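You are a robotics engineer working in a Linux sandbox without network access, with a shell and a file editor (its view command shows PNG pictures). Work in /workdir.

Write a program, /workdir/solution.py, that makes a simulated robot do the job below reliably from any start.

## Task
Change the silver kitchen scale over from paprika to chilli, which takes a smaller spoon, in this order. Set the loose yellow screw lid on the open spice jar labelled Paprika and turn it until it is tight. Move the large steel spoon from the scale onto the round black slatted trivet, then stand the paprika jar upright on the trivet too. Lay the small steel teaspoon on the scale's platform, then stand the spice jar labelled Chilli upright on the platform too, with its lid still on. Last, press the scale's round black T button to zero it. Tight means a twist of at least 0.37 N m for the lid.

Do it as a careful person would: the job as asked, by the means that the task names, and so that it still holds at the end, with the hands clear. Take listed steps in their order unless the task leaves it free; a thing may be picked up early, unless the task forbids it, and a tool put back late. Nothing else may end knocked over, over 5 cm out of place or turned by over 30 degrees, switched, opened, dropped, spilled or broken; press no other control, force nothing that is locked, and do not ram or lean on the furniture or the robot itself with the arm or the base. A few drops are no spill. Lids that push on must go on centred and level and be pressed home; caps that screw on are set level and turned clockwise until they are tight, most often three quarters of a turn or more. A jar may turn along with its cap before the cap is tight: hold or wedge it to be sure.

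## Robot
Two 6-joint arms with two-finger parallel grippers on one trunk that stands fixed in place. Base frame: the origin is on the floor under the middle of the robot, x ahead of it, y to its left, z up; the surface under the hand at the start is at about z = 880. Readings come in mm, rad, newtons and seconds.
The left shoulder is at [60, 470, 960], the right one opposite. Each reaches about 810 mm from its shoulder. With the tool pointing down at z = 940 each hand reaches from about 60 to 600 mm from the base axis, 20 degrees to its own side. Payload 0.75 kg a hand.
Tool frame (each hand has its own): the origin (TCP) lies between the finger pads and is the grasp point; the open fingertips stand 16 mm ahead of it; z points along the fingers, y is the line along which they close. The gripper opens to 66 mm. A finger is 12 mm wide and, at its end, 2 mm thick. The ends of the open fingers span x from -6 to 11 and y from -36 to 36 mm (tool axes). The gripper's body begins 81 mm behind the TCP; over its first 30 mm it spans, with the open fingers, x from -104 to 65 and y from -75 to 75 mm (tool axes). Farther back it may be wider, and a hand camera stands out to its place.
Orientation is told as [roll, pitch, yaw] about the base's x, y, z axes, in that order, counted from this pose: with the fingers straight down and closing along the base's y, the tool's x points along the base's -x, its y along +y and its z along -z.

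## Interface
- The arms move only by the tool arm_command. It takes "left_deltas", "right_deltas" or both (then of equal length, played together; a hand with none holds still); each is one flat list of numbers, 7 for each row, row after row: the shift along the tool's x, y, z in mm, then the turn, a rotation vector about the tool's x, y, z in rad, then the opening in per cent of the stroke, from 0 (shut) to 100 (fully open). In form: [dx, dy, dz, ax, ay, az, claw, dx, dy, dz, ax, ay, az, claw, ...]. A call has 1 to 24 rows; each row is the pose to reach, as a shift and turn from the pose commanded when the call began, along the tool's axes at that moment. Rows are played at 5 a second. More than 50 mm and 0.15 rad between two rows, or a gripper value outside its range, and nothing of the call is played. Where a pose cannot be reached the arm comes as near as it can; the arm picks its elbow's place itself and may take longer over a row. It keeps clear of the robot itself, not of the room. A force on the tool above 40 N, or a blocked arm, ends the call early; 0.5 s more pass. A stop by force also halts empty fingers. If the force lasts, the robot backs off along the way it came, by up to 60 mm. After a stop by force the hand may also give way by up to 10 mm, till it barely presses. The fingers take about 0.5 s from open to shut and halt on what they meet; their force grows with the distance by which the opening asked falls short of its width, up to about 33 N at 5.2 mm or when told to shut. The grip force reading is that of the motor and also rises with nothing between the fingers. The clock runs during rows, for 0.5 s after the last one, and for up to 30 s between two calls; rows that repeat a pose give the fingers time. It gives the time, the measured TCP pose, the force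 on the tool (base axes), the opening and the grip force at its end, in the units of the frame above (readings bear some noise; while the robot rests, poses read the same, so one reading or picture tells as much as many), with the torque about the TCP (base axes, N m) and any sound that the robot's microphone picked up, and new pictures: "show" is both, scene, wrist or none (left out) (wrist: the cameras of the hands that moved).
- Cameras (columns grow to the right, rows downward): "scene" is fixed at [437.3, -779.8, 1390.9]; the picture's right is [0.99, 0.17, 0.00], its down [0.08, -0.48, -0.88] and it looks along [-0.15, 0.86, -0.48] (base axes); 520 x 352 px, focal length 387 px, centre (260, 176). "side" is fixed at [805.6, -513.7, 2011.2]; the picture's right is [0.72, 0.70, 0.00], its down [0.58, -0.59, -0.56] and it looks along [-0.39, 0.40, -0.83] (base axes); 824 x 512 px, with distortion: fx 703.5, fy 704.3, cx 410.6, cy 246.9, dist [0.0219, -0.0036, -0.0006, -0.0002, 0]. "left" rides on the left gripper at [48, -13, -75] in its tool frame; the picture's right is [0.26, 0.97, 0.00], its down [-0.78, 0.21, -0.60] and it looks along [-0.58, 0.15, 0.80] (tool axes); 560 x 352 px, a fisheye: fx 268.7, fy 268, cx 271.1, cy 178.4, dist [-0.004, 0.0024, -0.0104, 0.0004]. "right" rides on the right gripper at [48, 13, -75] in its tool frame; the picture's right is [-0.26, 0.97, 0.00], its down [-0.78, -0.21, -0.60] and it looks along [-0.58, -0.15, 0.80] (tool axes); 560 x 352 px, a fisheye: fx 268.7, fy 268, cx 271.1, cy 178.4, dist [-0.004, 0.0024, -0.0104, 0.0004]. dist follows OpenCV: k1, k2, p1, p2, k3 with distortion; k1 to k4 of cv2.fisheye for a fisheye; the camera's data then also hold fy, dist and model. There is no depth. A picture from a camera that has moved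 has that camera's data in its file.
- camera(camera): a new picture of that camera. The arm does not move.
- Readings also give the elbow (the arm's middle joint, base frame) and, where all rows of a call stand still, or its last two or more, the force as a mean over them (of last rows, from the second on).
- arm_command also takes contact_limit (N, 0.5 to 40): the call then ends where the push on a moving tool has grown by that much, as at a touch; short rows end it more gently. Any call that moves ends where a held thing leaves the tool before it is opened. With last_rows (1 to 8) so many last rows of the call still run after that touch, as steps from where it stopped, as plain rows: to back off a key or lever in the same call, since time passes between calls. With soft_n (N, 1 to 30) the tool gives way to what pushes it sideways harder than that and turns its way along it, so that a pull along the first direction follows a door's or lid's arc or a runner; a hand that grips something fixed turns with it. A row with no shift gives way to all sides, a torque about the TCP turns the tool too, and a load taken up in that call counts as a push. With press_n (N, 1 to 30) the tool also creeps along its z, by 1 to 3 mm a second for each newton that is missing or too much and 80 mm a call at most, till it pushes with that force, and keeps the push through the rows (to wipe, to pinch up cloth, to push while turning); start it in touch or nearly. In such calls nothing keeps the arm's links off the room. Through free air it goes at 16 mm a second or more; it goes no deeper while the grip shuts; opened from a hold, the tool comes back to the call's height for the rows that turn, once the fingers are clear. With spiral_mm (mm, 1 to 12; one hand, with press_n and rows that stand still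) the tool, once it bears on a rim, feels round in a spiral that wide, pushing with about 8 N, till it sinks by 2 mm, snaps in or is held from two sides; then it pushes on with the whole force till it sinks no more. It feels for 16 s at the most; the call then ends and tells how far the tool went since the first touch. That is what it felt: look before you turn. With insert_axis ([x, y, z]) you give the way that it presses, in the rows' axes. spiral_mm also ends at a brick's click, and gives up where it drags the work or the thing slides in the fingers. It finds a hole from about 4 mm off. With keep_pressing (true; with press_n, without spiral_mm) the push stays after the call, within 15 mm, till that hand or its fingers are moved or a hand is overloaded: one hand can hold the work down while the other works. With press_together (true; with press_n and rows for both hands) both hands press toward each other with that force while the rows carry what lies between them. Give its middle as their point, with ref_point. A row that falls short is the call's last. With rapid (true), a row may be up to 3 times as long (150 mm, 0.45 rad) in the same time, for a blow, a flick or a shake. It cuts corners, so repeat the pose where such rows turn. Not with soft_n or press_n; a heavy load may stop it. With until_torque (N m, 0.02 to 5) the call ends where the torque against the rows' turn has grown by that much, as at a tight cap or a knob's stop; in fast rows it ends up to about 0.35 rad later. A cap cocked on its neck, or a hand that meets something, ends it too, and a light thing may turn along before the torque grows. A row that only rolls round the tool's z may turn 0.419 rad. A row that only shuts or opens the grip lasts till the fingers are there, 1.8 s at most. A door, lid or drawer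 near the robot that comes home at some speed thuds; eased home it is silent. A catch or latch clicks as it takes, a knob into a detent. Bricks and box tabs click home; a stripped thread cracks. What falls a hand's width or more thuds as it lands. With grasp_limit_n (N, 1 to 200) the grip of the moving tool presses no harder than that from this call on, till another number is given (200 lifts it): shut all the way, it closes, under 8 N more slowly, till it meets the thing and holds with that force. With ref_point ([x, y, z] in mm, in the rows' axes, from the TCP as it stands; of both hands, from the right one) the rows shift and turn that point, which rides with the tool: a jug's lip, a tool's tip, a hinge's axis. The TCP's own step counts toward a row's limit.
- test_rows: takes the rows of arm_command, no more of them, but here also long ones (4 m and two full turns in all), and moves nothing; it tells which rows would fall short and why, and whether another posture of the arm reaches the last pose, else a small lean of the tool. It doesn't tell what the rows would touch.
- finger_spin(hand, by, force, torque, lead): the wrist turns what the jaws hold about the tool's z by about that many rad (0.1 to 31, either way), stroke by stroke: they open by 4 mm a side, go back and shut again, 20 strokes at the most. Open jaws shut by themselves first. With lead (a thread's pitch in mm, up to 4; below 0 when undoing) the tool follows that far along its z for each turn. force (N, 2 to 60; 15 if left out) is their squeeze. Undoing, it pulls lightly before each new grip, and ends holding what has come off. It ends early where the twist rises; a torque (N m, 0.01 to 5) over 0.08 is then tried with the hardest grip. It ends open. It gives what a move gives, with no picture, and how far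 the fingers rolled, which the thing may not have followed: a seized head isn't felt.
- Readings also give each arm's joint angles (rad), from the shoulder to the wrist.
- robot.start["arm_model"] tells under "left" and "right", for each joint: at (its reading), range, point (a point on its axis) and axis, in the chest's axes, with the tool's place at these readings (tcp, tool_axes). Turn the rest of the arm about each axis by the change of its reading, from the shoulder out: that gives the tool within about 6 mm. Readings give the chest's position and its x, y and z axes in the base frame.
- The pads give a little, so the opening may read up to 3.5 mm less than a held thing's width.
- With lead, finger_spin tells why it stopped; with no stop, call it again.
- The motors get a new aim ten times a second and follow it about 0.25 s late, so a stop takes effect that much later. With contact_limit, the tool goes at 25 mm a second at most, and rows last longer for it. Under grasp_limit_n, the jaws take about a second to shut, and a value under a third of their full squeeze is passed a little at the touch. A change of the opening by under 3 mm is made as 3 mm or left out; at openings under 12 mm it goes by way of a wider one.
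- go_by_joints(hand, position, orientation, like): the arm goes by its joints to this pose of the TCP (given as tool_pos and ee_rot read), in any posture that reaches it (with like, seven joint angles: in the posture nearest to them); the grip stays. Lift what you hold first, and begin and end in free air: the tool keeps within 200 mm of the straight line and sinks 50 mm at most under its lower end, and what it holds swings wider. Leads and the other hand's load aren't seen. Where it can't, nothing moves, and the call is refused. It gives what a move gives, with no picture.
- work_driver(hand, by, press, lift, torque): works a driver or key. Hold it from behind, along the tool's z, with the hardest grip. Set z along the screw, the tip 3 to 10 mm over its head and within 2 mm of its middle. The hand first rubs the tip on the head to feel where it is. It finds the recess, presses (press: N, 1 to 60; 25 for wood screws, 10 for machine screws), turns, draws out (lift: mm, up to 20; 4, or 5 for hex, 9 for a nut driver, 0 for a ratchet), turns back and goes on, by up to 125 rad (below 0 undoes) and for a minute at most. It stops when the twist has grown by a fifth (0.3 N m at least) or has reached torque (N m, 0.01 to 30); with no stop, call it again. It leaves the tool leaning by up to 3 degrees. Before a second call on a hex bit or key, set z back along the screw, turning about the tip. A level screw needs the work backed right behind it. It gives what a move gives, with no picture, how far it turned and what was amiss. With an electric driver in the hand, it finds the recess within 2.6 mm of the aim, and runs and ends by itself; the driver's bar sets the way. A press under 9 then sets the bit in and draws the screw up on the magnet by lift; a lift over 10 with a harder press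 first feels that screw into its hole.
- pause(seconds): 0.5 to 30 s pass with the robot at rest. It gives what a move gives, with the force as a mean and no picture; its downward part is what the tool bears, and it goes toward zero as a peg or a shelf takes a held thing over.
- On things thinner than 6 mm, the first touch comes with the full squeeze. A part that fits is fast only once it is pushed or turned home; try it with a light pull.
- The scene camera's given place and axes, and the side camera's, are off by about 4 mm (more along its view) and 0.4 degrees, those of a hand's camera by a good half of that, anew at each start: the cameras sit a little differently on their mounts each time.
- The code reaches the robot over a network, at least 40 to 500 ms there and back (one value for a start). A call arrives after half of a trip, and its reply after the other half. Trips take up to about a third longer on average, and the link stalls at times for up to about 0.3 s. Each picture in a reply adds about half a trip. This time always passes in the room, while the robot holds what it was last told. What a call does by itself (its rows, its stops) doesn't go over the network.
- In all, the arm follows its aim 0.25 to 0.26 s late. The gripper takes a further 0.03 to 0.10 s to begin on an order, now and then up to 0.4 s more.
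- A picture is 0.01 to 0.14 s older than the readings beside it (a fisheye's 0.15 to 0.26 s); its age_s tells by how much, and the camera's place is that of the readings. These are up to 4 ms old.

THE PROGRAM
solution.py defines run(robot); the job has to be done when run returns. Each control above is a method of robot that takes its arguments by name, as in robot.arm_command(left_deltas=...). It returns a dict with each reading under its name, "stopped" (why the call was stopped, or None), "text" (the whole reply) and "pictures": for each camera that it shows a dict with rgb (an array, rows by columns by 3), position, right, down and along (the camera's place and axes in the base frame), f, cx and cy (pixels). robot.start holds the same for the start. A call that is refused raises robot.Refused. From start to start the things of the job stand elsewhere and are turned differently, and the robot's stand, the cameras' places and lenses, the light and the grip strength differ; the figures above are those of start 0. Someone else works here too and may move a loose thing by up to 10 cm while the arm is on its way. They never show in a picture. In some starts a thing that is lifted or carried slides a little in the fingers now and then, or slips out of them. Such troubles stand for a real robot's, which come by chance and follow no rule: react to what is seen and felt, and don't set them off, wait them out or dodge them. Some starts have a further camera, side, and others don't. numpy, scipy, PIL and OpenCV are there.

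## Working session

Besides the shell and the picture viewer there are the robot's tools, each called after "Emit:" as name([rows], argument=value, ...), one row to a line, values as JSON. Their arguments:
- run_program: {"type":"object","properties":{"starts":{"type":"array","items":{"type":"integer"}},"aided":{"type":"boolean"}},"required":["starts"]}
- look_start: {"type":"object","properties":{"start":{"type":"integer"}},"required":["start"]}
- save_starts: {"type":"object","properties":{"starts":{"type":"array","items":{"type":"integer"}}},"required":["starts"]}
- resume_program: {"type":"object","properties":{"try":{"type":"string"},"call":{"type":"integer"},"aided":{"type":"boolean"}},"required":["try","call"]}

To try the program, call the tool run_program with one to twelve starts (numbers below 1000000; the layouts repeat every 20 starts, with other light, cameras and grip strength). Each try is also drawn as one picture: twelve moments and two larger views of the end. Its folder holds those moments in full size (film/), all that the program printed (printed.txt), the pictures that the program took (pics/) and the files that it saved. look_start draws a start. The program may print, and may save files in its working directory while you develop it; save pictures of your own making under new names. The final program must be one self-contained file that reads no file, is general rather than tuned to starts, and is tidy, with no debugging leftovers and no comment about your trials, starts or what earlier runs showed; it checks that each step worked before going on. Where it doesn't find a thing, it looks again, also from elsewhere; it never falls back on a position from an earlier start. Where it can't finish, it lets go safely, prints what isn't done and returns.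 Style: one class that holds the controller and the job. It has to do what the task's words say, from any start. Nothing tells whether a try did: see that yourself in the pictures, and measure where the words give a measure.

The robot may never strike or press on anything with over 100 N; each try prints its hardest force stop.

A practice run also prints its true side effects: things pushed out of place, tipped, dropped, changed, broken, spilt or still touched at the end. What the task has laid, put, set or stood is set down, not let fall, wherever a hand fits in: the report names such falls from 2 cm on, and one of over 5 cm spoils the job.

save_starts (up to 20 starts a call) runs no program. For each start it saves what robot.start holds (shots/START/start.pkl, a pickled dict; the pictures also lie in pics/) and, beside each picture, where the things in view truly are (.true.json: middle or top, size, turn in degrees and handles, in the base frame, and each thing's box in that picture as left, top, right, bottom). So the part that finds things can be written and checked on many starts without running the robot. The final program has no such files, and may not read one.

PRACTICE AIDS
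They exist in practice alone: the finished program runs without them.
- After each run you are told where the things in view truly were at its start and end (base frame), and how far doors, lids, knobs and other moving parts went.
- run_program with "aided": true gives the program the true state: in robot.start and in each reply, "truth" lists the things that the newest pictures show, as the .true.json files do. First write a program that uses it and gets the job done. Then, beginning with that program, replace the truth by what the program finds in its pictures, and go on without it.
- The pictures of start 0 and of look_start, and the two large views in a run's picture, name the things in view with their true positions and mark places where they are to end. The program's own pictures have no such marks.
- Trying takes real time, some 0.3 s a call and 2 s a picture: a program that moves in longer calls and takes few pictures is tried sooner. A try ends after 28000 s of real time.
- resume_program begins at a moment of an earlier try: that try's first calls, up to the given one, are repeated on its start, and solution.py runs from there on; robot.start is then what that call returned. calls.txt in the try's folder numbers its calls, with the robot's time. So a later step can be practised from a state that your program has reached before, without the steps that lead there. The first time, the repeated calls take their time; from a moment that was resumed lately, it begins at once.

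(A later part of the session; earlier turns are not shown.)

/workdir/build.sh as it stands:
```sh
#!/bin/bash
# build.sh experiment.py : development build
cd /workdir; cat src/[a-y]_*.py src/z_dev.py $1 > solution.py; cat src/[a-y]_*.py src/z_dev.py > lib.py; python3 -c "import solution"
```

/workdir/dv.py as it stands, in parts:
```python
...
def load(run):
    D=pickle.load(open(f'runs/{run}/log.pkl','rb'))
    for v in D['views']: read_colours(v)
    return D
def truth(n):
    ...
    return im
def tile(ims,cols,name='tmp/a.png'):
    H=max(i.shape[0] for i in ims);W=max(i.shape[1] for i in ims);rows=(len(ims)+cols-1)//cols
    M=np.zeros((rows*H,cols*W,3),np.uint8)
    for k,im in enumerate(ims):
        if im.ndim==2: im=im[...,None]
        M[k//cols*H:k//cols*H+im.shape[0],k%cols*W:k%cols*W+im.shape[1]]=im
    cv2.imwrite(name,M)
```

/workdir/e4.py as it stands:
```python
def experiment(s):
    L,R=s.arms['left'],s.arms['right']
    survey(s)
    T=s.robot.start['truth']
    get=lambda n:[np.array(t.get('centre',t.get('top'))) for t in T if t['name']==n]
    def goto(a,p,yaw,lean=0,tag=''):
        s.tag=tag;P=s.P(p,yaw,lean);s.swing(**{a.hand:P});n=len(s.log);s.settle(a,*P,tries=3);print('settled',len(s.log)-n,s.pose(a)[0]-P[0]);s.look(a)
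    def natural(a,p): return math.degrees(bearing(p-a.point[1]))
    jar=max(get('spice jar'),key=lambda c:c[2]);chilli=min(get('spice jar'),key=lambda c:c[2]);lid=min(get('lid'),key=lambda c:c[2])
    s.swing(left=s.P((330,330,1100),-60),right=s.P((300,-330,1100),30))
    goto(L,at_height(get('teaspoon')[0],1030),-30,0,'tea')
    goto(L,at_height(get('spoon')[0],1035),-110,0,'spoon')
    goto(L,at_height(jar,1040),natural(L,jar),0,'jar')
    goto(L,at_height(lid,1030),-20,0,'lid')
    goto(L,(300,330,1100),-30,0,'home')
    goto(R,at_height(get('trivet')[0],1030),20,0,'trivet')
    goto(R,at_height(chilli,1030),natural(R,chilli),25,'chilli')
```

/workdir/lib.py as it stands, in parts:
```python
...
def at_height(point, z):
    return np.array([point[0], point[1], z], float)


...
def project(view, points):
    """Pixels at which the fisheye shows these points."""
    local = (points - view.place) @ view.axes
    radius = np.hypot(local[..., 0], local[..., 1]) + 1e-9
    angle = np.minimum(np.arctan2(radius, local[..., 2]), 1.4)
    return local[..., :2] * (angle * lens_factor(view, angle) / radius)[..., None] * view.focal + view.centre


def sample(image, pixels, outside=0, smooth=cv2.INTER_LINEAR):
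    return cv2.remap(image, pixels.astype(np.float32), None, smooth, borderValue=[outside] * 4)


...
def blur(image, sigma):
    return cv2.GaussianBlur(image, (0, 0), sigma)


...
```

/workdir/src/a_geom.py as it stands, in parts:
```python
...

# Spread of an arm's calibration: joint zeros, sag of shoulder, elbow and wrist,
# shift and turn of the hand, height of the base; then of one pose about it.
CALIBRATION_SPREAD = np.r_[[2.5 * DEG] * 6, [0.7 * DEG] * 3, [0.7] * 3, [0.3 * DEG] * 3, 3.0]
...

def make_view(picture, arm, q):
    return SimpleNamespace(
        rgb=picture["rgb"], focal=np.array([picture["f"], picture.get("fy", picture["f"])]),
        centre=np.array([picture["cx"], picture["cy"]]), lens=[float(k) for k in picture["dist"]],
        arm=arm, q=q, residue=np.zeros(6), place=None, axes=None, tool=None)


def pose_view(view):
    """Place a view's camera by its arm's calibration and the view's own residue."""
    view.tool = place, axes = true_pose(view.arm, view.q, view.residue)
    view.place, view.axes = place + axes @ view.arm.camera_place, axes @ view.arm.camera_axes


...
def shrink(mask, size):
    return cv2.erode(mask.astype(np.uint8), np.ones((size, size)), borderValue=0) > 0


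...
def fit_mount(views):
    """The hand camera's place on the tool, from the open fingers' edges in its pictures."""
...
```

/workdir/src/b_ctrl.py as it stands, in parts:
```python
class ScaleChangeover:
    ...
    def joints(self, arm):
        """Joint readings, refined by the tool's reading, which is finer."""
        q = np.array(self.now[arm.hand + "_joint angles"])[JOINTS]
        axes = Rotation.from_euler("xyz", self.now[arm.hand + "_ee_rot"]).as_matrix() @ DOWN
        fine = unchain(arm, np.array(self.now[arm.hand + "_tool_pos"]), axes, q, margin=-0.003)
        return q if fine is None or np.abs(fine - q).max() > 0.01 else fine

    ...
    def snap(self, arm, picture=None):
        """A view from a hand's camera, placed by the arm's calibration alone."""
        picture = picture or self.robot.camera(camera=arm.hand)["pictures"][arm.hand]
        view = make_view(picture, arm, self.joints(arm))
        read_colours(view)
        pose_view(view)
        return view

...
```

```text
[ 51.04 -10.92 -75.53] 1.0 [ 0.67 -0.33  0.63 -1.3   0.65  2.31  0.04  0.1   0.01] [-0.04 -0.12  0.02] [-0.12  0.03 -0.03] -0.09650891957107571
[ 46.94  11.56 -75.84] 0.9285714285714286 [ 0.34  0.71 -0.22 -0.95  1.55 -1.05 -0.23 -0.02  0.04] [ 0.17  0.33 -0.1 ] [-0.08 -0.05 -0.01] 1.3102800460461903
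swing left [ 330.  330. 1100.] err [-0.73 -0.73 -2.38] [-0.04  0.06 -0.19]
swing right [ 300. -330. 1100.] err [-0.76  0.58 -1.94] [ 0.18  0.05 -0.08]
swing left [ 303.  199. 1030.] err [-1.17  0.71  1.21] [ 0.27 -0.21  0.14]
settled 3 [-0.92  1.12 -0.69]
  look 10 left tea 123 [ 0.14 -0.13  0.12] [ 0.06 -0.03  0.02]
unreachable left [ 520.  151. 1035.]
swing left [ 520.  151. 1035.] err [-217.11   48.68   -5.4 ] [ 0.51  0.01 80.03]
Traceback (most recent call last):
  File "solution.py", line 600, in run
    experiment(s)
    ~~~~~~~~~~^^^
  File "solution.py", line 626, in experiment
    goto(L,at_height(get('spoon')[0],1035),-110,0,'spoon')
    ~~~~^^^^^^^^^^^^^^^^^^^^^^^^^^^^^^^^^^^^^^^^^^^^^^^^^^
  File "solution.py", line 621, in goto
    s.tag=tag;P=s.P(p,yaw,lean);s.swing(**{a.hand:P});n=len(s.log);s.settle(a,*P,tries=3);print('settled',len(s.log)-n,s.pose(a)[0]-P[0]);s.look(a)
                                                                   ~~~~~~~~^^^^^^^^^^^^^^
  File "solution.py", line 465, in settle
    raise RuntimeError("a pose is out of the %s arm's reach" % arm.hand)
RuntimeError: a pose is out of the left arm's reach

start 112: the program ran to its end; ended at 58 s after 42 calls; force stops 0; side effects: none; picture: runs/005_start112/film.png
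truly, at the start (base frame, mm): spice jar middle [422.0, 176.0, 948.0], turned -49.0 degrees; spoon middle [430.0, 250.0, 907.0], turned 0.0 degrees; trivet middle [400.0, -220.0, 889.0], turned -90.0 degrees; teaspoon middle [240.0, 188.0, 887.0], turned -111.0 degrees; kitchen scale pan top [438.0, 200.0, 898.0], turned -90.0 degrees; spice jar middle [271.0, -54.0, 930.0], turned 18.0 degrees; kitchen scale tare button middle [334.0, 145.0, 899.0], slid to -0.0 (shut 0.0, open 2.0); lid middle [271.0, -54.0, 974.0], turned 18.0 degrees; lid middle [280.0, 70.0, 889.0], turned -90.0 degrees; kitchen scale middle [420.0, 200.0, 889.0], turned -90.0 degrees; pitted cherry middle [664.0, 7.0, 916.0], turned 8.0 degrees; cherry stone middle [544.0, 424.0, 887.0], turned 4.0 degrees; pitted cherry middle [665.0, 34.0, 916.0], turned 70.0 degrees; cherry stone middle [544.0, 436.0, 887.0], turned -43.0 degrees; steel stone dish middle [555.0, 440.0, 895.0], turned -90.0 degrees
truly, at the end (base frame, mm): spice jar middle [422.0, 176.0, 948.0], turned -49.0 degrees; spoon middle [430.0, 250.0, 907.0], turned 0.0 degrees; trivet middle [400.0, -220.0, 889.0], turned -90.0 degrees; teaspoon middle [240.0, 188.0, 887.0], turned -111.0 degrees; kitchen scale pan top [438.0, 200.0, 898.0], turned -90.0 degrees; spice jar middle [271.0, -54.0, 930.0], turned 18.0 degrees; kitchen scale tare button middle [334.0, 145.0, 899.0], slid to -0.0 (shut 0.0, open 2.0); lid middle [271.0, -54.0, 974.0], turned 18.0 degrees; lid middle [280.0, 70.0, 889.0], turned -90.0 degrees; kitchen scale middle [420.0, 200.0, 889.0], turned -90.0 degrees; cherry stone middle [544.0, 424.0, 887.0], turned 4.0 degrees; cherry stone middle [544.0, 436.0, 887.0], turned -43.0 degrees; steel stone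 dish middle [555.0, 440.0, 895.0], turned -90.0 degrees; pitted cherry middle [664.0, 7.0, 916.0], turned 8.0 degrees; pitted cherry middle [665.0, 34.0, 916.0], turned 70.0 degrees; pitted cherry middle [687.0, 30.0, 916.0], turned -64.0 degrees
truly, parts that move: kitchen scale tare button slides from 0 (shut) to 2 (open) mm: -0 at the start, -0 to -0 on the way, -0 at the end
swing left [ 260.  120. 1090.] err [0.29 1.69 0.1 ] [0.53 0.02 0.2 ]
swing right [ 250. -280. 1120.] err [-2.81  1.69  0.9 ] [ 0.29 -0.07  0.15]
swing left [ 340.  330. 1120.] err [-1.28 -0.64 -0.7 ] [-0.28  0.2  -0.12]
swing right [ 340. -330. 1120.] err [ 1.09 -0.86 -0.4 ] [ 0.2   0.29 -0.21]
swing left [ 430.  230. 1100.] err [1.15 0.63 1.9 ] [-0.31 -0.05  0.52]
swing right [ 430. -230. 1100.] err [ 0.24 -0.96  0.8 ] [ 0.2  -0.12 -0.29]
map 4.115865093
194 [-0.24 -0.39 -0.2 ] [ 0.09 -0.02 -0.04]
235 [-0.19 -0.08  0.1 ] [-0.15  0.03  0.01]
159 [-0.19 -0.38  0.54] [-0.12 -0.02 -0.02]
236 [-0.15  0.02 -0.05] [-0.04  0.05  0.03]
190 [ 0.27  0.62 -0.4 ] [ 0.07 -0.01  0.01]
174 [0.26 0.35 0.01] [ 0.03 -0.07  0.02]
67 [-0.01 -0.09 -0.32] [-0.07  0.02  0.  ]
125 [ 0.13  0.17 -0.41] [ 0.11 -0.09 -0.01]
102 [0.17 0.13 0.33] [ 0.01 -0.07  0.03]
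182 [-0.06 -0.35  0.33] [-0.07 -0.03 -0.09]
[ 50.95 -10.78 -78.1 ] 1.0 [ 0.2  -0.14 -0.26  1.71 -3.29 -2.8   0.04  0.06  0.02] [ 0.25 -0.09  0.04] [-0.05 -0.04  0.04] -0.5351162307564151
[ 45.34  11.52 -72.7 ] 1.0 [ 0.46  0.39 -0.07 -3.35 -0.51  3.19 -0.14 -0.02 -0.04] [0.05 0.3  0.01] [ 0.21 -0.09  0.05] -0.10939480613700521
swing left [ 330.  330. 1100.] err [-0.32 -0.   -1.28] [-0.13 -0.03 -0.15]
swing right [ 300. -330. 1100.] err [-1.22 -1.54 -0.45] [-0.05  0.16  0.21]
swing left [ 240.  188. 1030.] err [ 1.36  1.99 -0.88] [ 0.62 -0.2   0.15]
settled 3 [0.47 0.5  0.08]
  look 10 left tea 117 [ 0.08  0.15 -0.42] [ 0.07 -0.09  0.01]
swing left [ 430.  250. 1035.] err [-1.83 -1.44  2.24] [-0.67  0.19  0.1 ]
settled 1 [-0.01 -0.45  0.15]
  look 11 left spoon 64 [ 0.19 -0.13  0.19] [0.01 0.11 0.06]
swing left [ 422.  176. 1040.] err [ 1.72  0.19 -0.48] [ 0.1  -0.02  0.33]
settled 3 [-0.52 -0.02 -0.45]
  look 12 left jar 53 [-0.09  0.19 -0.27] [-0.07 -0.01 -0.09]
swing left [ 280.   70. 1030.] err [-1.54  1.16 -1.35] [ 0.4  -0.17 -0.11]
settled 3 [ 0.2  -0.43  2.3 ]
  look 13 left lid 71 [ 0.33  0.09 -0.17] [0.01 0.   0.02]
swing left [ 300.  330. 1100.] err [-0.21 -0.69 -2.15] [-0.32  0.35  0.14]
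settled 2 [0.06 0.3  0.04]
  look 14 left home 115 [-0.41 -0.32  0.03] [-0.09  0.02  0.01]
swing right [ 400. -220. 1030.] err [ 0.76 -0.06  0.6 ] [-0.1   0.15  0.03]
settled 0 [ 0.76 -0.06  0.6 ]
  look 15 right trivet 84 [-0.36 -0.18  0.33] [-0.21  0.12 -0.1 ]
swing right [ 271.  -54. 1030.] err [ 0.86 -1.7  -1.18] [-0.65 -0.15 -0.07]
settled 3 [ 0.18 -0.38 -0.43]
  look 16 right chilli 70 [ 0.43 -0.22  0.01] [-0.07  0.06 -0.03]

start 116: the program ran to its end; ended at 55 s after 39 calls; force stops 0; side effects: none; picture: runs/005_start116/film.png
truly, at the start (base frame, mm): spice jar middle [444.0, 124.0, 948.0], turned 144.0 degrees; spoon middle [430.0, 200.0, 907.0], turned 0.0 degrees; trivet middle [355.0, -281.0, 889.0], turned 2.0 degrees; teaspoon middle [229.0, 181.0, 887.0], turned 85.0 degrees; kitchen scale pan top [438.0, 150.0, 898.0], turned -90.0 degrees; spice jar middle [239.0, -110.0, 930.0], turned 53.0 degrees; kitchen scale tare button middle [334.0, 95.0, 899.0], slid to -0.0 (shut 0.0, open 2.0); lid middle [239.0, -110.0, 974.0], turned 53.0 degrees; lid middle [280.0, 20.0, 889.0], turned -90.0 degrees; kitchen scale middle [420.0, 150.0, 889.0], turned -90.0 degrees; cherry stone middle [544.0, 375.0, 887.0], turned 4.0 degrees; cherry stone middle [554.0, 368.0, 887.0], turned -168.0 degrees; cherry stone middle [544.0, 386.0, 887.0], turned -43.0 degrees; cherry stone middle [554.0, 381.0, 887.0], turned 145.0 degrees; cherry stone middle [543.0, 398.0, 887.0], turned -90.0 degrees; steel stone dish middle [555.0, 390.0, 895.0], turned -90.0 degrees
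truly, at the end (base frame, mm): spice jar middle [444.0, 124.0, 948.0], turned 144.0 degrees; spoon middle [430.0, 200.0, 907.0], turned 0.0 degrees; trivet middle [355.0, -281.0, 889.0], turned 2.0 degrees; teaspoon middle [229.0, 181.0, 887.0], turned 85.0 degrees; kitchen scale pan top [438.0, 150.0, 898.0], turned -90.0 degrees; spice jar middle [239.0, -110.0, 930.0], turned 53.0 degrees; kitchen scale tare button middle [334.0, 95.0, 899.0], slid to -0.0 (shut 0.0, open 2.0); lid middle [239.0, -110.0, 974.0], turned 53.0 degrees; lid middle [280.0, 20.0, 889.0], turned -90.0 degrees; kitchen scale middle [420.0, 150.0, 889.0], turned -90.0 degrees; cherry stone middle [544.0, 375.0, 887.0], turned 4.0 degrees; cherry stone middle [544.0, 386.0, 887.0], turned -43.0 degrees; cherry stone middle [543.0, 398.0, 887.0], turned -90.0 degrees; cherry stone middle [554.0, 368.0, 887.0], turned -168.0 degrees; steel stone dish middle [555.0, 390.0, 895.0], turned -90.0 degrees; cherry stone middle [554.0, 381.0, 887.0], turned 145.0 degrees
truly, parts that move: kitchen scale tare button slides from 0 (shut) to 2 (open) mm: -0 at the start, -0 to -0 on the way, -0 at the end
g left [ 260.  120. 1090.] err [-0.3  2.3 -0.5] [0.41 0.04 0.49]
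swing right [ 250. -280. 1120.] err [-2.32  0.5   0.1 ] [0.23 0.1  0.09]
swing left [ 340.  330. 1120.] err [ 0.02 -0.52 -0.3 ] [-0.16  0.18 -0.23]
swing right [ 340. -330. 1120.] err [-0.17 -0.85 -1.41] [ 0.48  0.24 -0.03]
swing left [ 430.  230. 1100.] err [2.6  2.06 1.1 ] [-0.1  -0.06  0.29]
swing right [ 430. -230. 1100.] err [ 0.79 -0.21  3.2 ] [ 0.1  -0.06 -0.4 ]
map 3.7482587269999996
261 [-0.28  0.21 -0.28] [-0.02  0.04 -0.03]
287 [-0.13 -0.14  0.08] [-0.11  0.05 -0.04]
229 [ 0.25 -0.41  0.21] [-0.08  0.01 -0.02]
262 [-0.02 -0.06  0.36] [-0.01 -0.07  0.04]
180 [-0.02  0.32 -0.11] [ 0.03  0.   -0.05]
170 [ 0.11  0.43 -0.22] [ 0.11  0.01 -0.03]
95 [-0.17 -0.09 -0.08] [ 0.09 -0.1   0.02]
147 [ 0.07  0.11 -0.15] [0.11 0.06 0.09]
158 [ 0.21 -0.11  0.17] [0.02 0.04 0.13]
193 [-0.02 -0.25 -0.11] [-0.1  -0.1  -0.06]
[ 48.85 -11.38 -76.74] 1.0 [ 0.14 -0.38  0.48  0.52 -1.02  1.36  0.11  0.03  0.01] [0.11 0.07 0.04] [-0.03  0.14 -0.02] -0.730266843967586
[ 45.38  11.61 -70.29] 1.0 [-0.51  0.28  0.1   1.04  0.24  2.28 -0.22 -0.02  0.03] [0.04 0.2  0.03] [-0.17  0.07  0.03] -0.36246979710504124
swing left [ 330.  330. 1100.] err [-0.59 -0.33 -0.72] [-0.1  -0.13 -0.25]
swing right [ 300. -330. 1100.] err [ 0.98 -1.13 -3.14] [-0.24  0.2   0.17]
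swing left [ 229.  181. 1030.] err [ 0.93  1.14 -1.53] [ 0.5  -0.36 -0.  ]
settled 3 [-0.26  0.84 -0.71]
  look 10 left tea 106 [ 0.09 -0.04 -0.21] [ 0.03 -0.03  0.04]
swing left [ 430.  200. 1035.] err [-0.26 -0.66  2.02] [-0.39  0.45  0.05]
settled 3 [ 0.03  0.14 -1.4 ]
  look 11 left spoon 63 [0.02 0.25 0.29] [ 0.07  0.04 -0.02]
swing left [ 444.  124. 1040.] err [-0.73 -0.79  5.54] [-0.41 -0.57  0.2 ]
settled 3 [-0.83  0.62 -0.6 ]
  look 12 left jar 69 [-0.45  0.58  0.13] [0.02 0.06 0.01]
swing left [ 280.   20. 1030.] err [ 1.23  1.19 -1.38] [ 0.29 -0.58 -0.1 ]
settled 1 [-0.89 -0.    0.45]
  look 13 left lid 123 [ 0.26  0.12 -0.42] [ 0.07  0.06 -0.01]
swing left [ 300.  330. 1100.] err [-0.86 -0.15  0.34] [-0.25  0.21 -0.08]
settled 0 [-0.86 -0.15  0.34]
  look 14 left home 142 [-0.01 -0.56 -0.02] [-0.16 -0.01 -0.07]
swing right [ 355. -281. 1030.] err [0.04 0.13 1.15] [ 0.16 -0.34  0.06]
settled 1 [-0.17  0.53 -0.14]
  look 15 right trivet 95 [-0.22  0.32  0.45] [-0.01  0.02 -0.01]
swing right [ 239. -110. 1030.] err [ 1.97 -1.42 -2.13] [-0.58 -0.38 -0.01]
settled 1 [-0.32  0.09 -0.63]
  look 16 right chilli 81 [ 0.45 -0.47  0.23] [-0.09 -0.05 -0.03]
```

```bash
cd /workdir && cat > ms.py <<'E'
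# ms.py cols scale run:idx ... : sheet of logged views from several runs
import sys,pickle,cv2,numpy as np
cols=int(sys.argv[1]);sc=float(sys.argv[2]);ims=[];C={}
for k in sys.argv[3:]:
    r,i=k.split(':')
    if r not in C: C={r:pickle.load(open(f'runs/{r}/log.pkl','rb'))}
    for j in i.split(','):
        v=C[r]['views'][int(j)];im=cv2.resize(v.rgb[:,:,::-1],None,fx=sc,fy=sc,interpolation=cv2.INTER_AREA if sc<1 else cv2.INTER_CUBIC)
        t=f'{r[-3:]}:{j} {v.arm.hand} {v.tag}';cv2.putText(im,t,(4,14),0,0.5,(0,0,0),3);cv2.putText(im,t,(4,14),0,0.5,(0,255,255),1);ims.append(im)
H,W=ims[0].shape[:2];rows=(len(ims)+cols-1)//cols
M=np.zeros((rows*H,cols*W,3),np.uint8)
for k,im in enumerate(ims): M[k//cols*H:k//cols*H+H,k%cols*W:k%cols*W+W]=im
cv2.imwrite('tmp/a.png',M)
E
python3 ms.py 3 1 005_start101:11,12,13 005_start103:11,12,13 005_start107:11,12,13 005_start112:11,12,13
```

```text
(no output)
```

View /workdir/tmp/a.png

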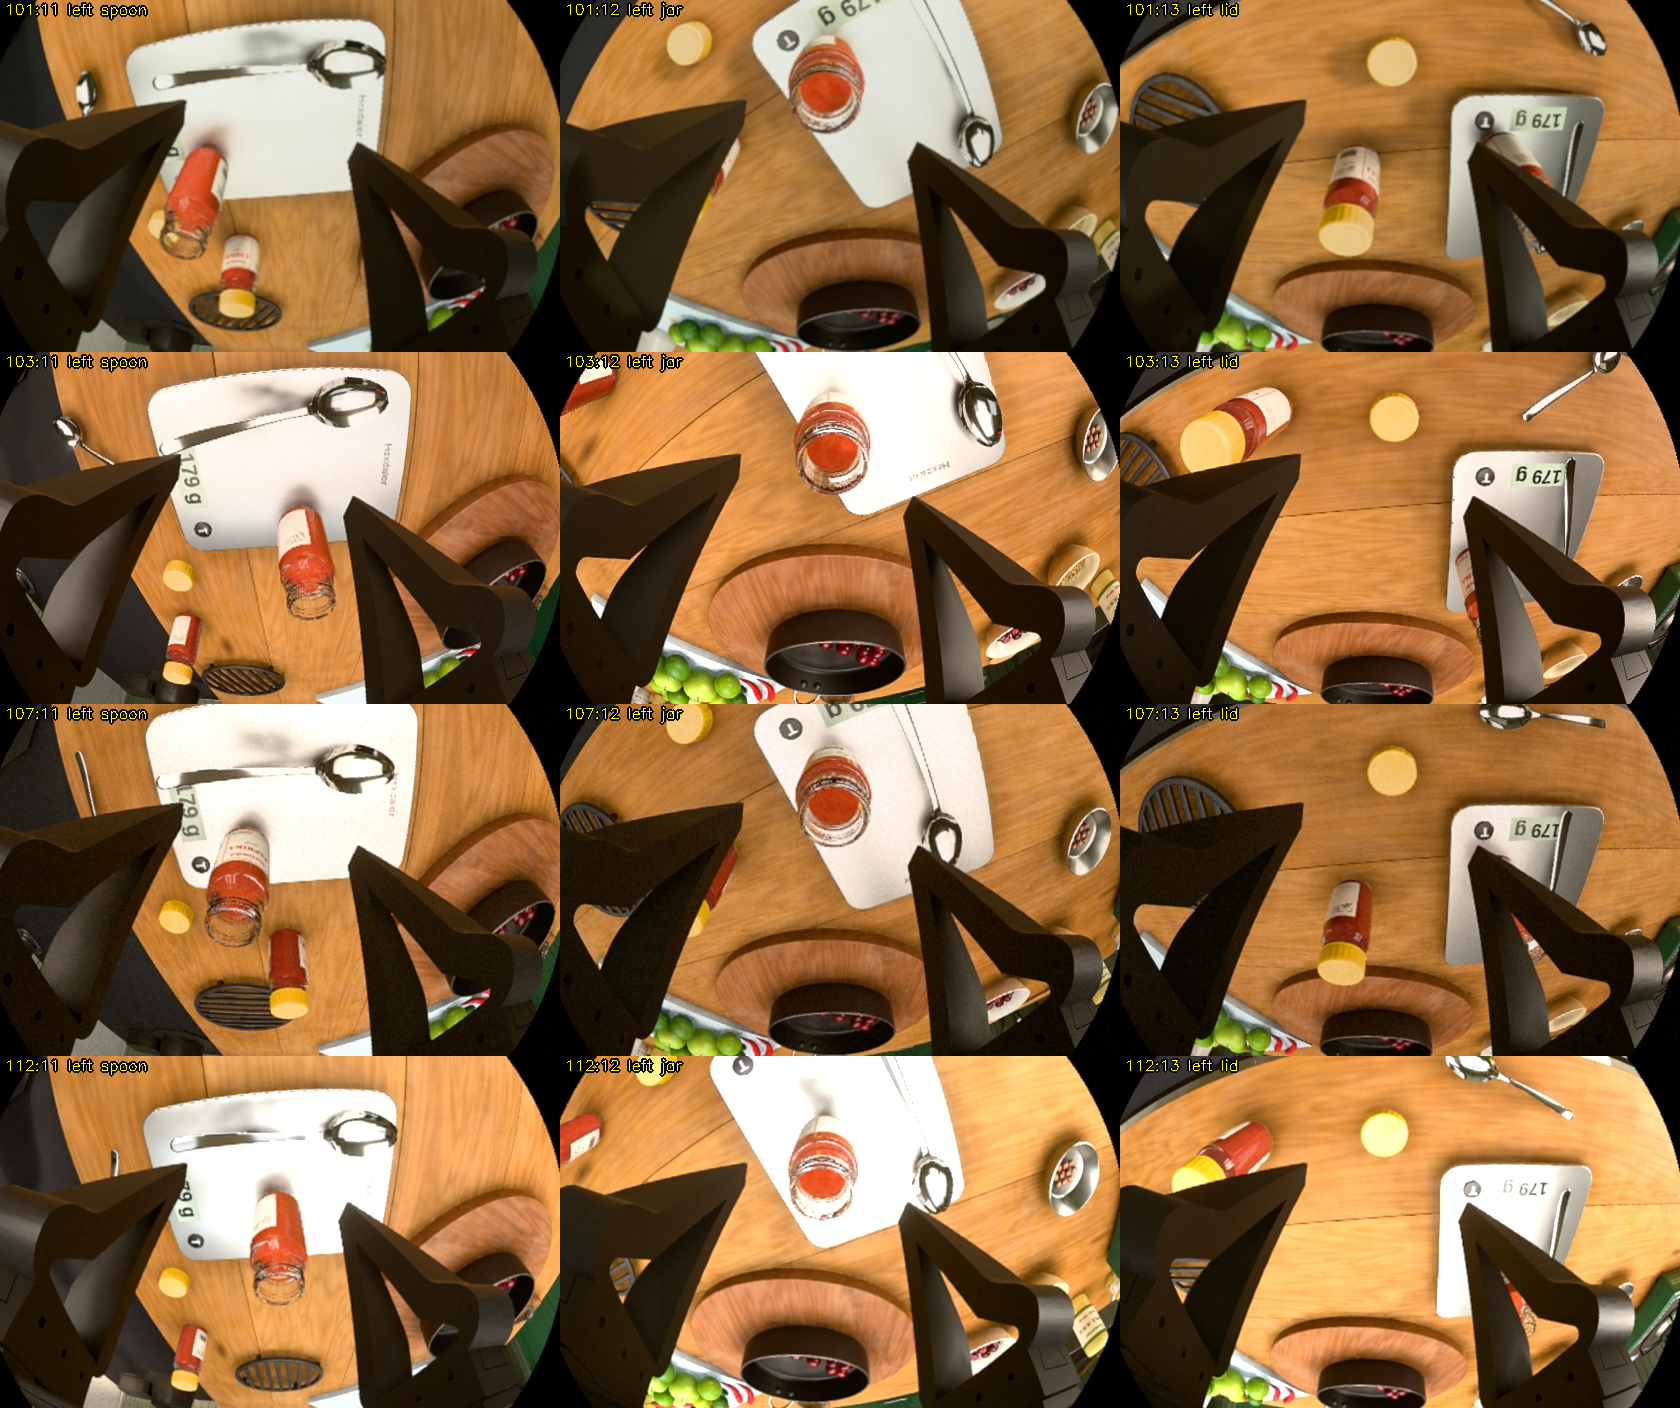

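```bash
cd /workdir && cat > t12.py <<'E'
from dv import *
runs=sorted(glob.glob('runs/005_*'))
ims=[]
for r in runs:
    D=load(r[5:]);n=int(r[-3:]);T=truth(n);V=D['views']
    v=V[13] if len(V)>13 else V[4]
    def at(v,p):
        px=project(v,np.array(p,float)[None,None]);return sample(blur(v.rgb,1.5),px)[0,0],np.array([sample(blur(c,1.5),px)[0,0] for c in (v.red,v.warm,v.light)])
    print(n,'wood',np.median(v.rgb[v.wood],0),np.array(v.usual),'lid',*at(v,at_height(T['lid'][0],898)),'chl',*at(V[1],at_height(T['chilli'][0],983)),'pap',*at(V[4],at_height(T['paprika'][0],963)))
    f=lambda x:np.clip(128+x*255,0,255).astype(np.uint8)
    if n in (101,103,107,112):
        rgb=blur(v.rgb.astype(np.float32),0.7)
        ims+=[f(v.red),f(v.warm/2),f((v.warm-2*v.red)/2)]
tile(ims,3)
E
python3 t12.py
```

```text
101 wood [187. 126.  60.] [0.38 0.71 4.86] lid [230 197 134] [-0.23 -0.33  0.45] chl [58 39  8] [ 0.05  0.66 -1.44] pap [178  73  33] [ 0.49  0.08 -0.61]
102 wood [179. 130.  72.] [0.31 0.58 4.89] lid [241 211 119] [-0.18 -0.02  0.48] chl [254 229 150] [-0.23 -0.14  0.45] pap [203  82  46] [ 0.57 -0.   -0.46]
103 wood [205. 133.  67.] [0.42 0.67 4.91] lid [255 211 128] [-0.24 -0.18  0.46] chl [236 187 112] [-0.21 -0.19  0.44] pap [247  86  38] [ 0.61  0.13 -0.51]
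104 wood [190. 124.  63.] [0.41 0.65 4.85] lid [247 199 110] [-0.2  -0.08  0.47] chl [38 24  3] [-0.01  0.71 -1.71] pap [188  66  31] [ 0.59  0.11 -0.53]
105 wood [195. 130.  65.] [0.39 0.69 4.88] lid [254 213 127] [-0.22 -0.18  0.5 ] chl [237 196 129] [-0.23 -0.26  0.51] pap [188  73  30] [ 0.52  0.15 -0.61]
106 wood [197. 134.  72.] [0.38 0.61 4.92] lid [252 211 128] [-0.2  -0.12  0.45] chl [0 0 0] [0. 0. 0.] pap [202  73  35] [ 0.61  0.14 -0.54]
107 wood [177. 114.  53.] [0.42 0.73 4.76] lid [244 193 103] [-0.19 -0.12  0.52] chl [0 0 0] [0. 0. 0.] pap [197  66  26] [ 0.64  0.18 -0.56]
108 wood [190. 132.  70.] [0.35 0.63 4.9 ] lid [253 215 121] [-0.19 -0.06  0.49] chl [253 211 117] [-0.19 -0.07  0.46] pap [182  63  25] [ 0.67  0.22 -0.62]
110 wood [223. 150.  85.] [0.38 0.57 5.01] lid [243 208 151] [-0.23 -0.25  0.35] chl [254 238 181] [-0.35 -0.32  0.41] pap [254 105  58] [ 0.53  0.02 -0.5 ]
111 wood [208. 136.  71.] [0.41 0.63 4.93] lid [203 173 123] [-0.22 -0.22  0.14] chl [243 205 147] [-0.24 -0.3   0.38] pap [219  78  37] [ 0.6   0.06 -0.53]
112 wood [246. 166.  90.] [0.36 0.59 5.15] lid [255 255 173] [-0.36 -0.21  0.41] chl [255 218 124] [-0.24 -0.08  0.43] pap [253  97  47] [ 0.56  0.09 -0.52]
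116 wood [250. 175. 107.] [0.35 0.48 5.17] lid [255 240 178] [-0.29 -0.19  0.33] chl [238 202 129] [-0.18 -0.02  0.3 ] pap [224  99  72] [ 0.45 -0.16 -0.41]
```

View /workdir/tmp/a.png

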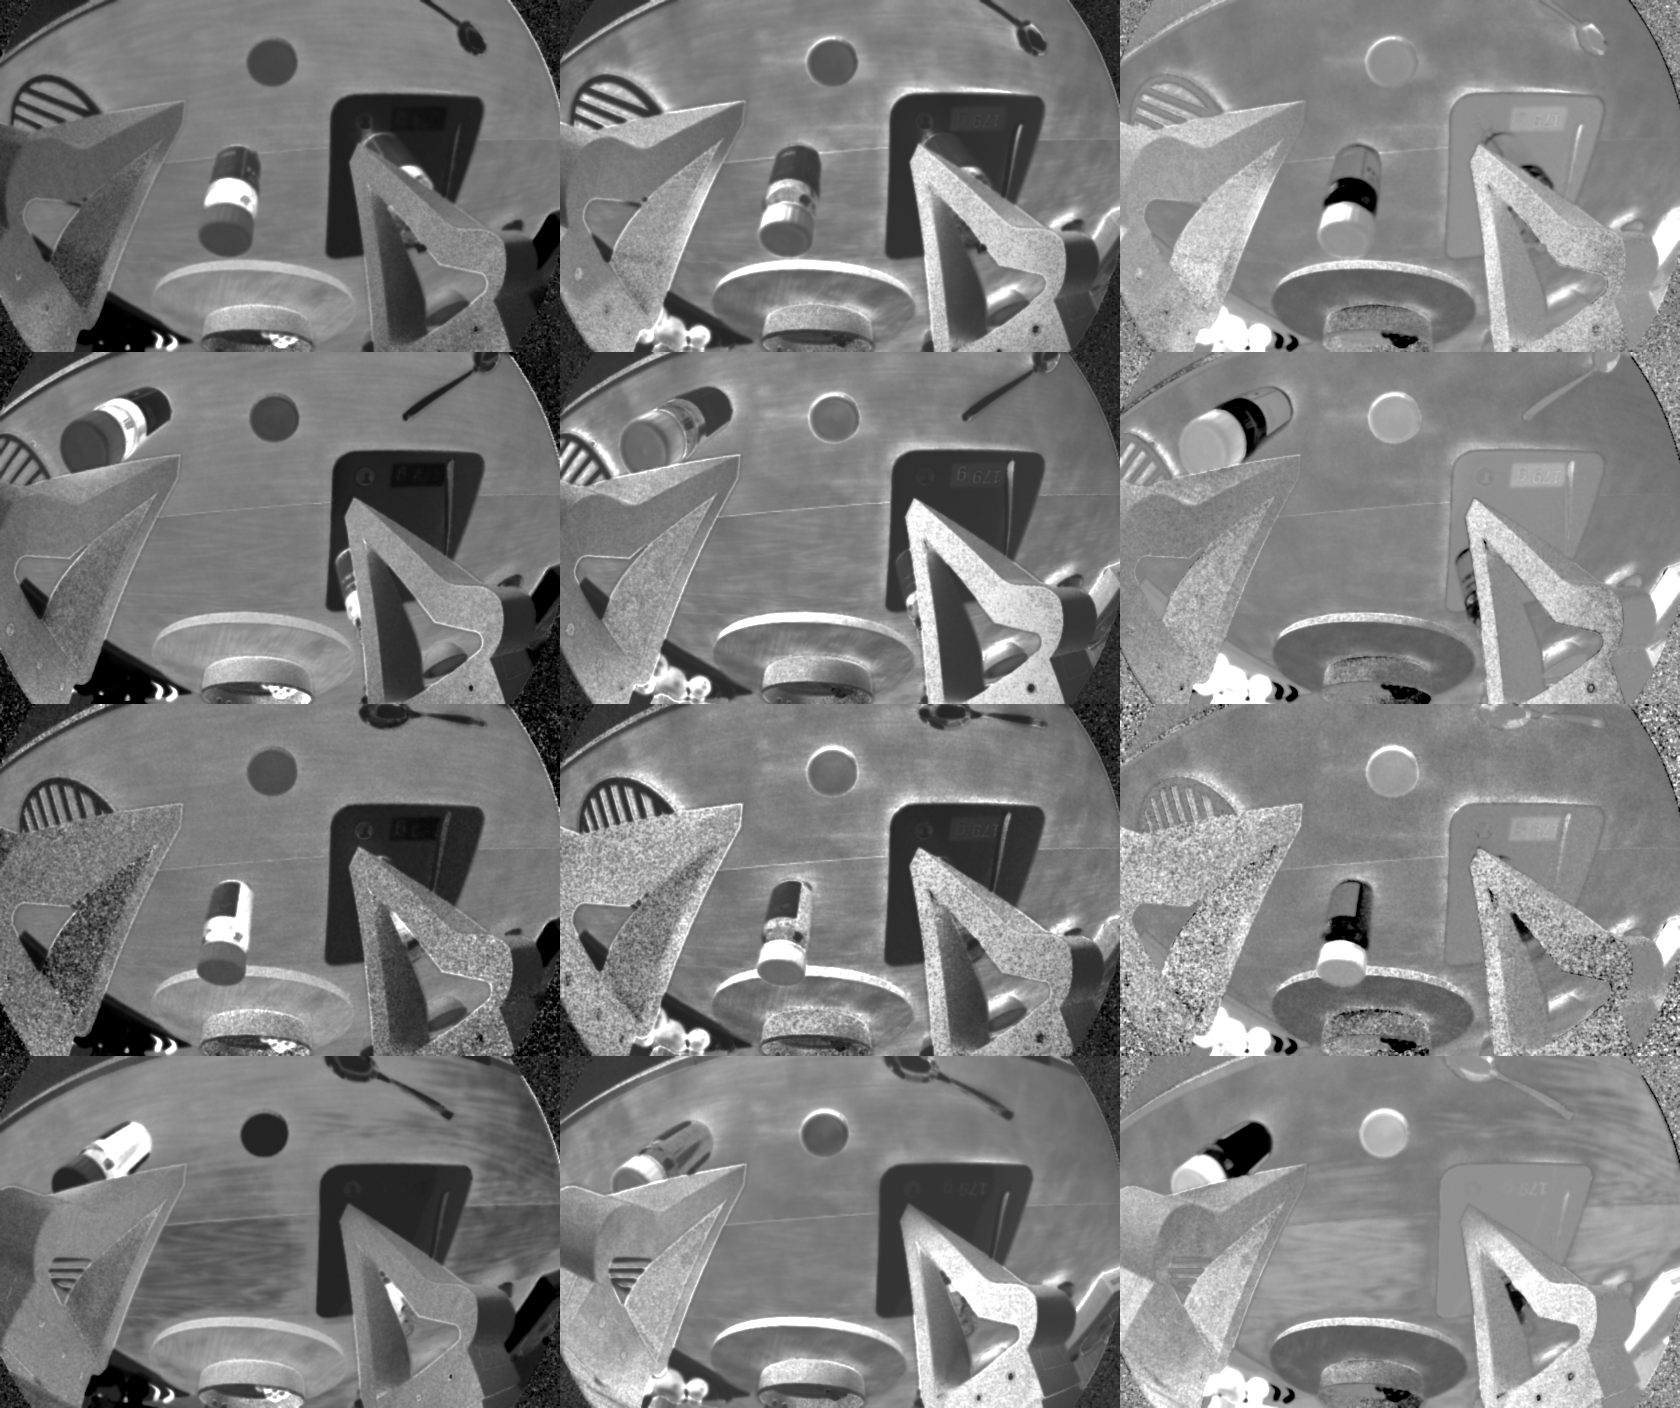

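```bash
cd /workdir && cat > t13.py <<'E'
from dv import *
ims=[]
for n,ks in ((103,(11,12,4,0)),(107,(11,12,4,8))):
    D=load(f'005_start{n}');T=truth(n);V=D['views']
    for k in ks:
        v=V[k];c=T['paprika'][0];px=project(v,c+[0,0,10]).astype(int);R=int(268*62/np.linalg.norm(c-v.place)*(0.9 if k in(12,) else 1))
        im=cv2.getRectSubPix(v.rgb,(2*R,2*R),(float(px[0]),float(px[1])));ims.append(cv2.resize(im[:,:,::-1],(400,400),interpolation=cv2.INTER_CUBIC))
for n,ks in ((103,(13,16)),(101,(13,16))):
    D=load(f'005_start{n}');T=truth(n);V=D['views']
    for k in ks:
        v=V[k];c=T['chilli'][0];px=project(v,c+[0,0,10]).astype(int);R=int(268*62/np.linalg.norm(c-v.place))
        im=cv2.getRectSubPix(v.rgb,(2*R,2*R),(float(px[0]),float(px[1])));ims.append(cv2.resize(im[:,:,::-1],(400,400),interpolation=cv2.INTER_CUBIC))
tile(ims,4)
E
python3 t13.py
```

```text
(no output)
```

View /workdir/tmp/a.png

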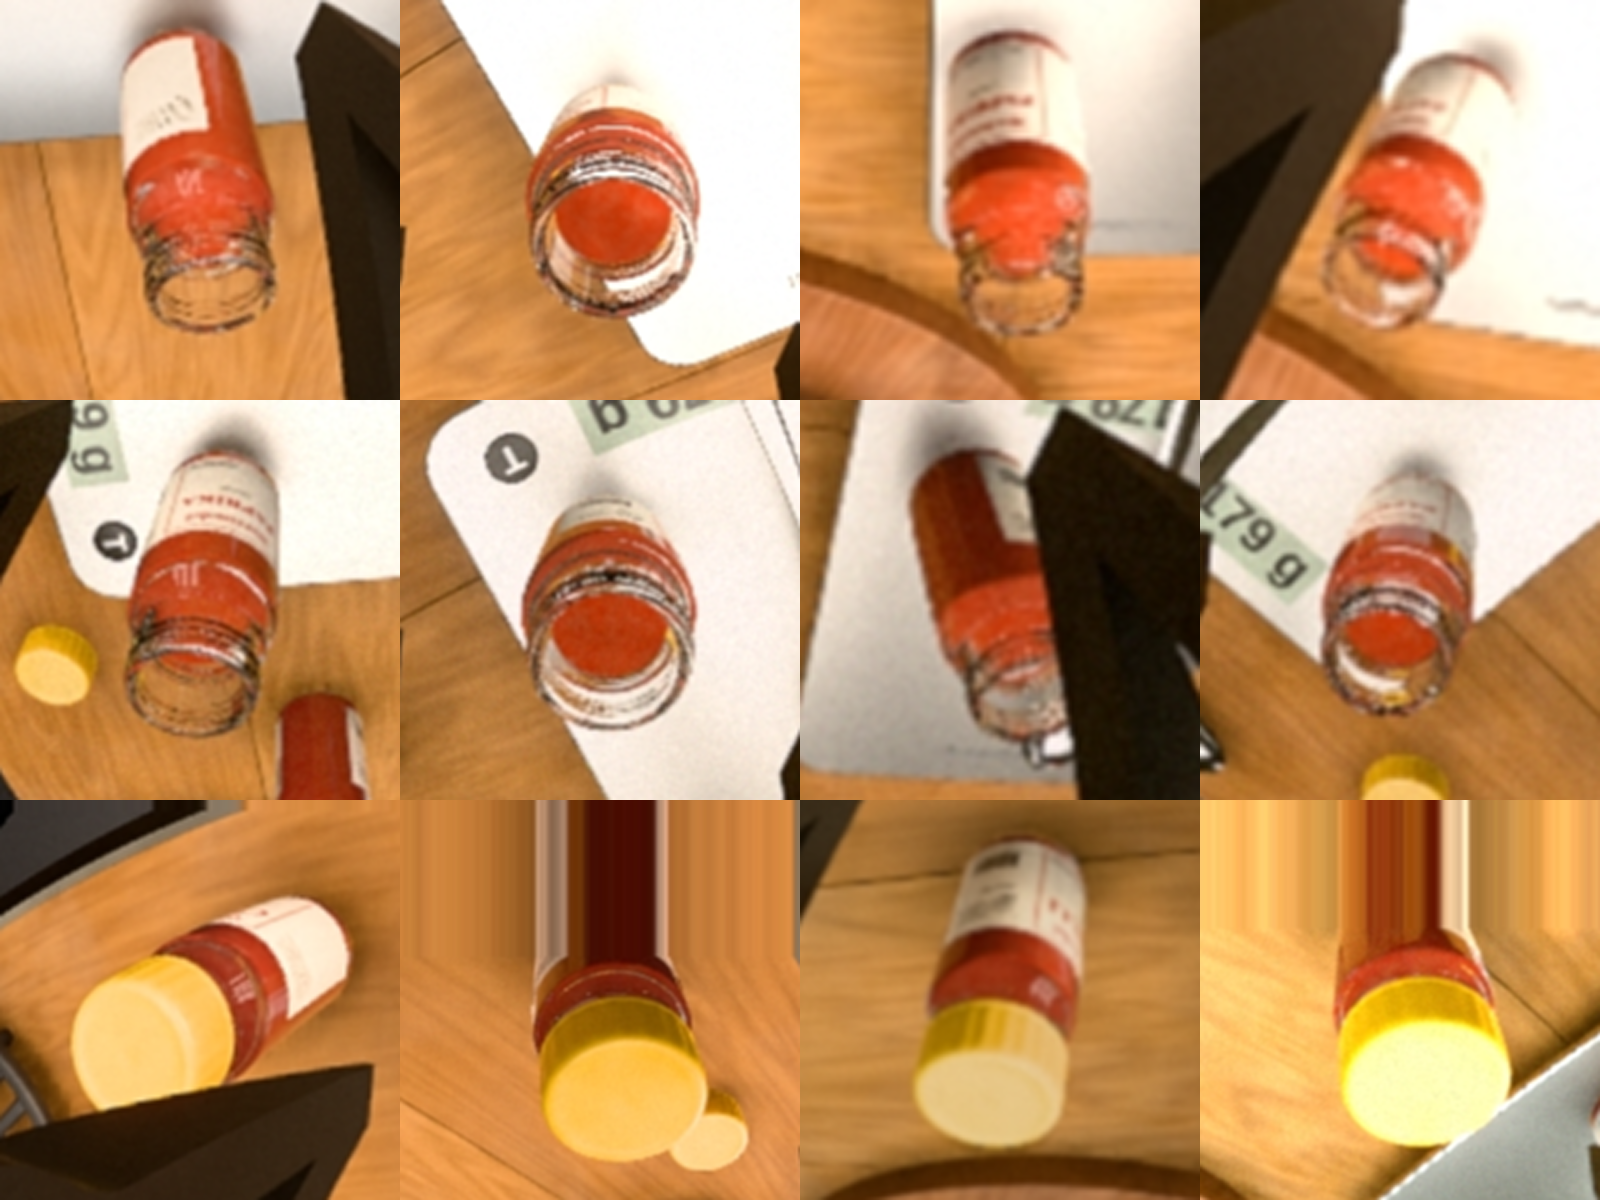

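```bash
cd /workdir && python3 - <<'E'
s=open('src/a_geom.py').read()
s=s.replace('''def make_view(picture, arm, q):
    return SimpleNamespace(''','''def make_view(picture, arm, q, gap):
    return SimpleNamespace(
        gap=gap,''')
open('src/a_geom.py','w').write(s)
s=open('src/b_ctrl.py').read()
s=s.replace('make_view(picture, arm, self.joints(arm))','make_view(picture, arm, self.joints(arm), self.now[arm.hand + "_finger_gap"])')
open('src/b_ctrl.py','w').write(s)
E
cat > src/a_see.py <<'E'


# ------------------------------------------------------------ finding things

def ramp(values, low, high):
    return np.clip((values - low) / (high - low), 0, 1).astype(np.float32)


def opened(image, size):
    return cv2.morphologyEx(image, cv2.MORPH_OPEN, cv2.getStructuringElement(cv2.MORPH_ELLIPSE, (size, size)))


def read_materials(view):
    """How much each pixel looks like the yellow lids, spice, steel, the trivet, or any sharp detail."""
    colour = 1 + view.warm / view.usual[1]
    lit = ramp(view.light, -2.4, -1.9)
    view.yellow = opened(np.minimum(ramp(-view.red, 0.03, 0.3), ramp(colour, 0.28, 0.6)) * ramp(view.light, -0.6, -0.3), 5)
    view.spice = ramp(view.red, 0.15, 0.4) * ramp(view.light + view.red, -1.3, -0.9)
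    view.grey = ramp(colour, 0.8, 0.3) * ramp(-view.red, 0.05, 0.2) * lit
    view.black = ramp(-view.red, 0.03, 0.22) * ramp(-view.light, 0.1, 0.5)
    slopes = [cv2.Sobel(c, cv2.CV_32F, k, 1 - k) / 8 for c in (view.light, view.red) for k in (0, 1)]
    view.detail = np.sqrt(sum(s * s for s in slopes))


def hand_shadow(view, load=None):
    """Mark the pixels that are clear of the fingers, of what they hold, and of the lens's rim."""
    rows, columns = np.indices(view.rgb.shape[:2])
    clear = (np.hypot(columns - view.centre[0], rows - view.centre[1]) < 1.03 * view.focal[0]).astype(np.uint8)
    place, axes = view.tool
    for side in (1, -1):
        corners = (FINGER_HULL + [0, view.gap / 2, 0]) * [1, side, 1]
        edge = np.concatenate([np.linspace(a, b, 8) for a, b in zip(corners, np.roll(corners, 1, 0))])
        cv2.fillConvexPoly(clear, cv2.convexHull(project(view, place + edge @ axes.T).astype(np.int32)), 0)
    if load is not None:
        cv2.fillConvexPoly(clear, cv2.convexHull(project(view, place + load @ axes.T).astype(np.int32)), 0)
    view.clear = shrink(clear, 5).astype(np.float32)
E
python3 - <<'E'
s=open('/workdir/src/a_geom.py').read()
s=s.replace('''
# Spread of an arm''','''# Corners of a finger as the hand's camera sees it, with y counted from its pad.
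FINGER_HULL = np.array([[8, 0, 17], [-2, 0, 17], [-36, 8, -81], [0, 45, -81], [22, 34, -58], [13, 10, -4.0]])

# Spread of an arm''',1)
open('/workdir/src/a_geom.py','w').write(s)
E
./build.sh e4.py; cat > t14.py <<'E'
from dv import *
ims=[]
D=load('004_start0')
for k in (10,11,12,13,14,17):
    v=D['views'][k];v.arm.camera_place=fit_mount([w for w in D['views'][:10] if w.arm is v.arm])[0];pose_view(v);hand_shadow(v)
    im=v.rgb[:,:,::-1].copy();im[v.clear==0,0]=160;ims.append(im)
tile(ims,3)
E
python3 t14.py
```

```text
(no output)
```

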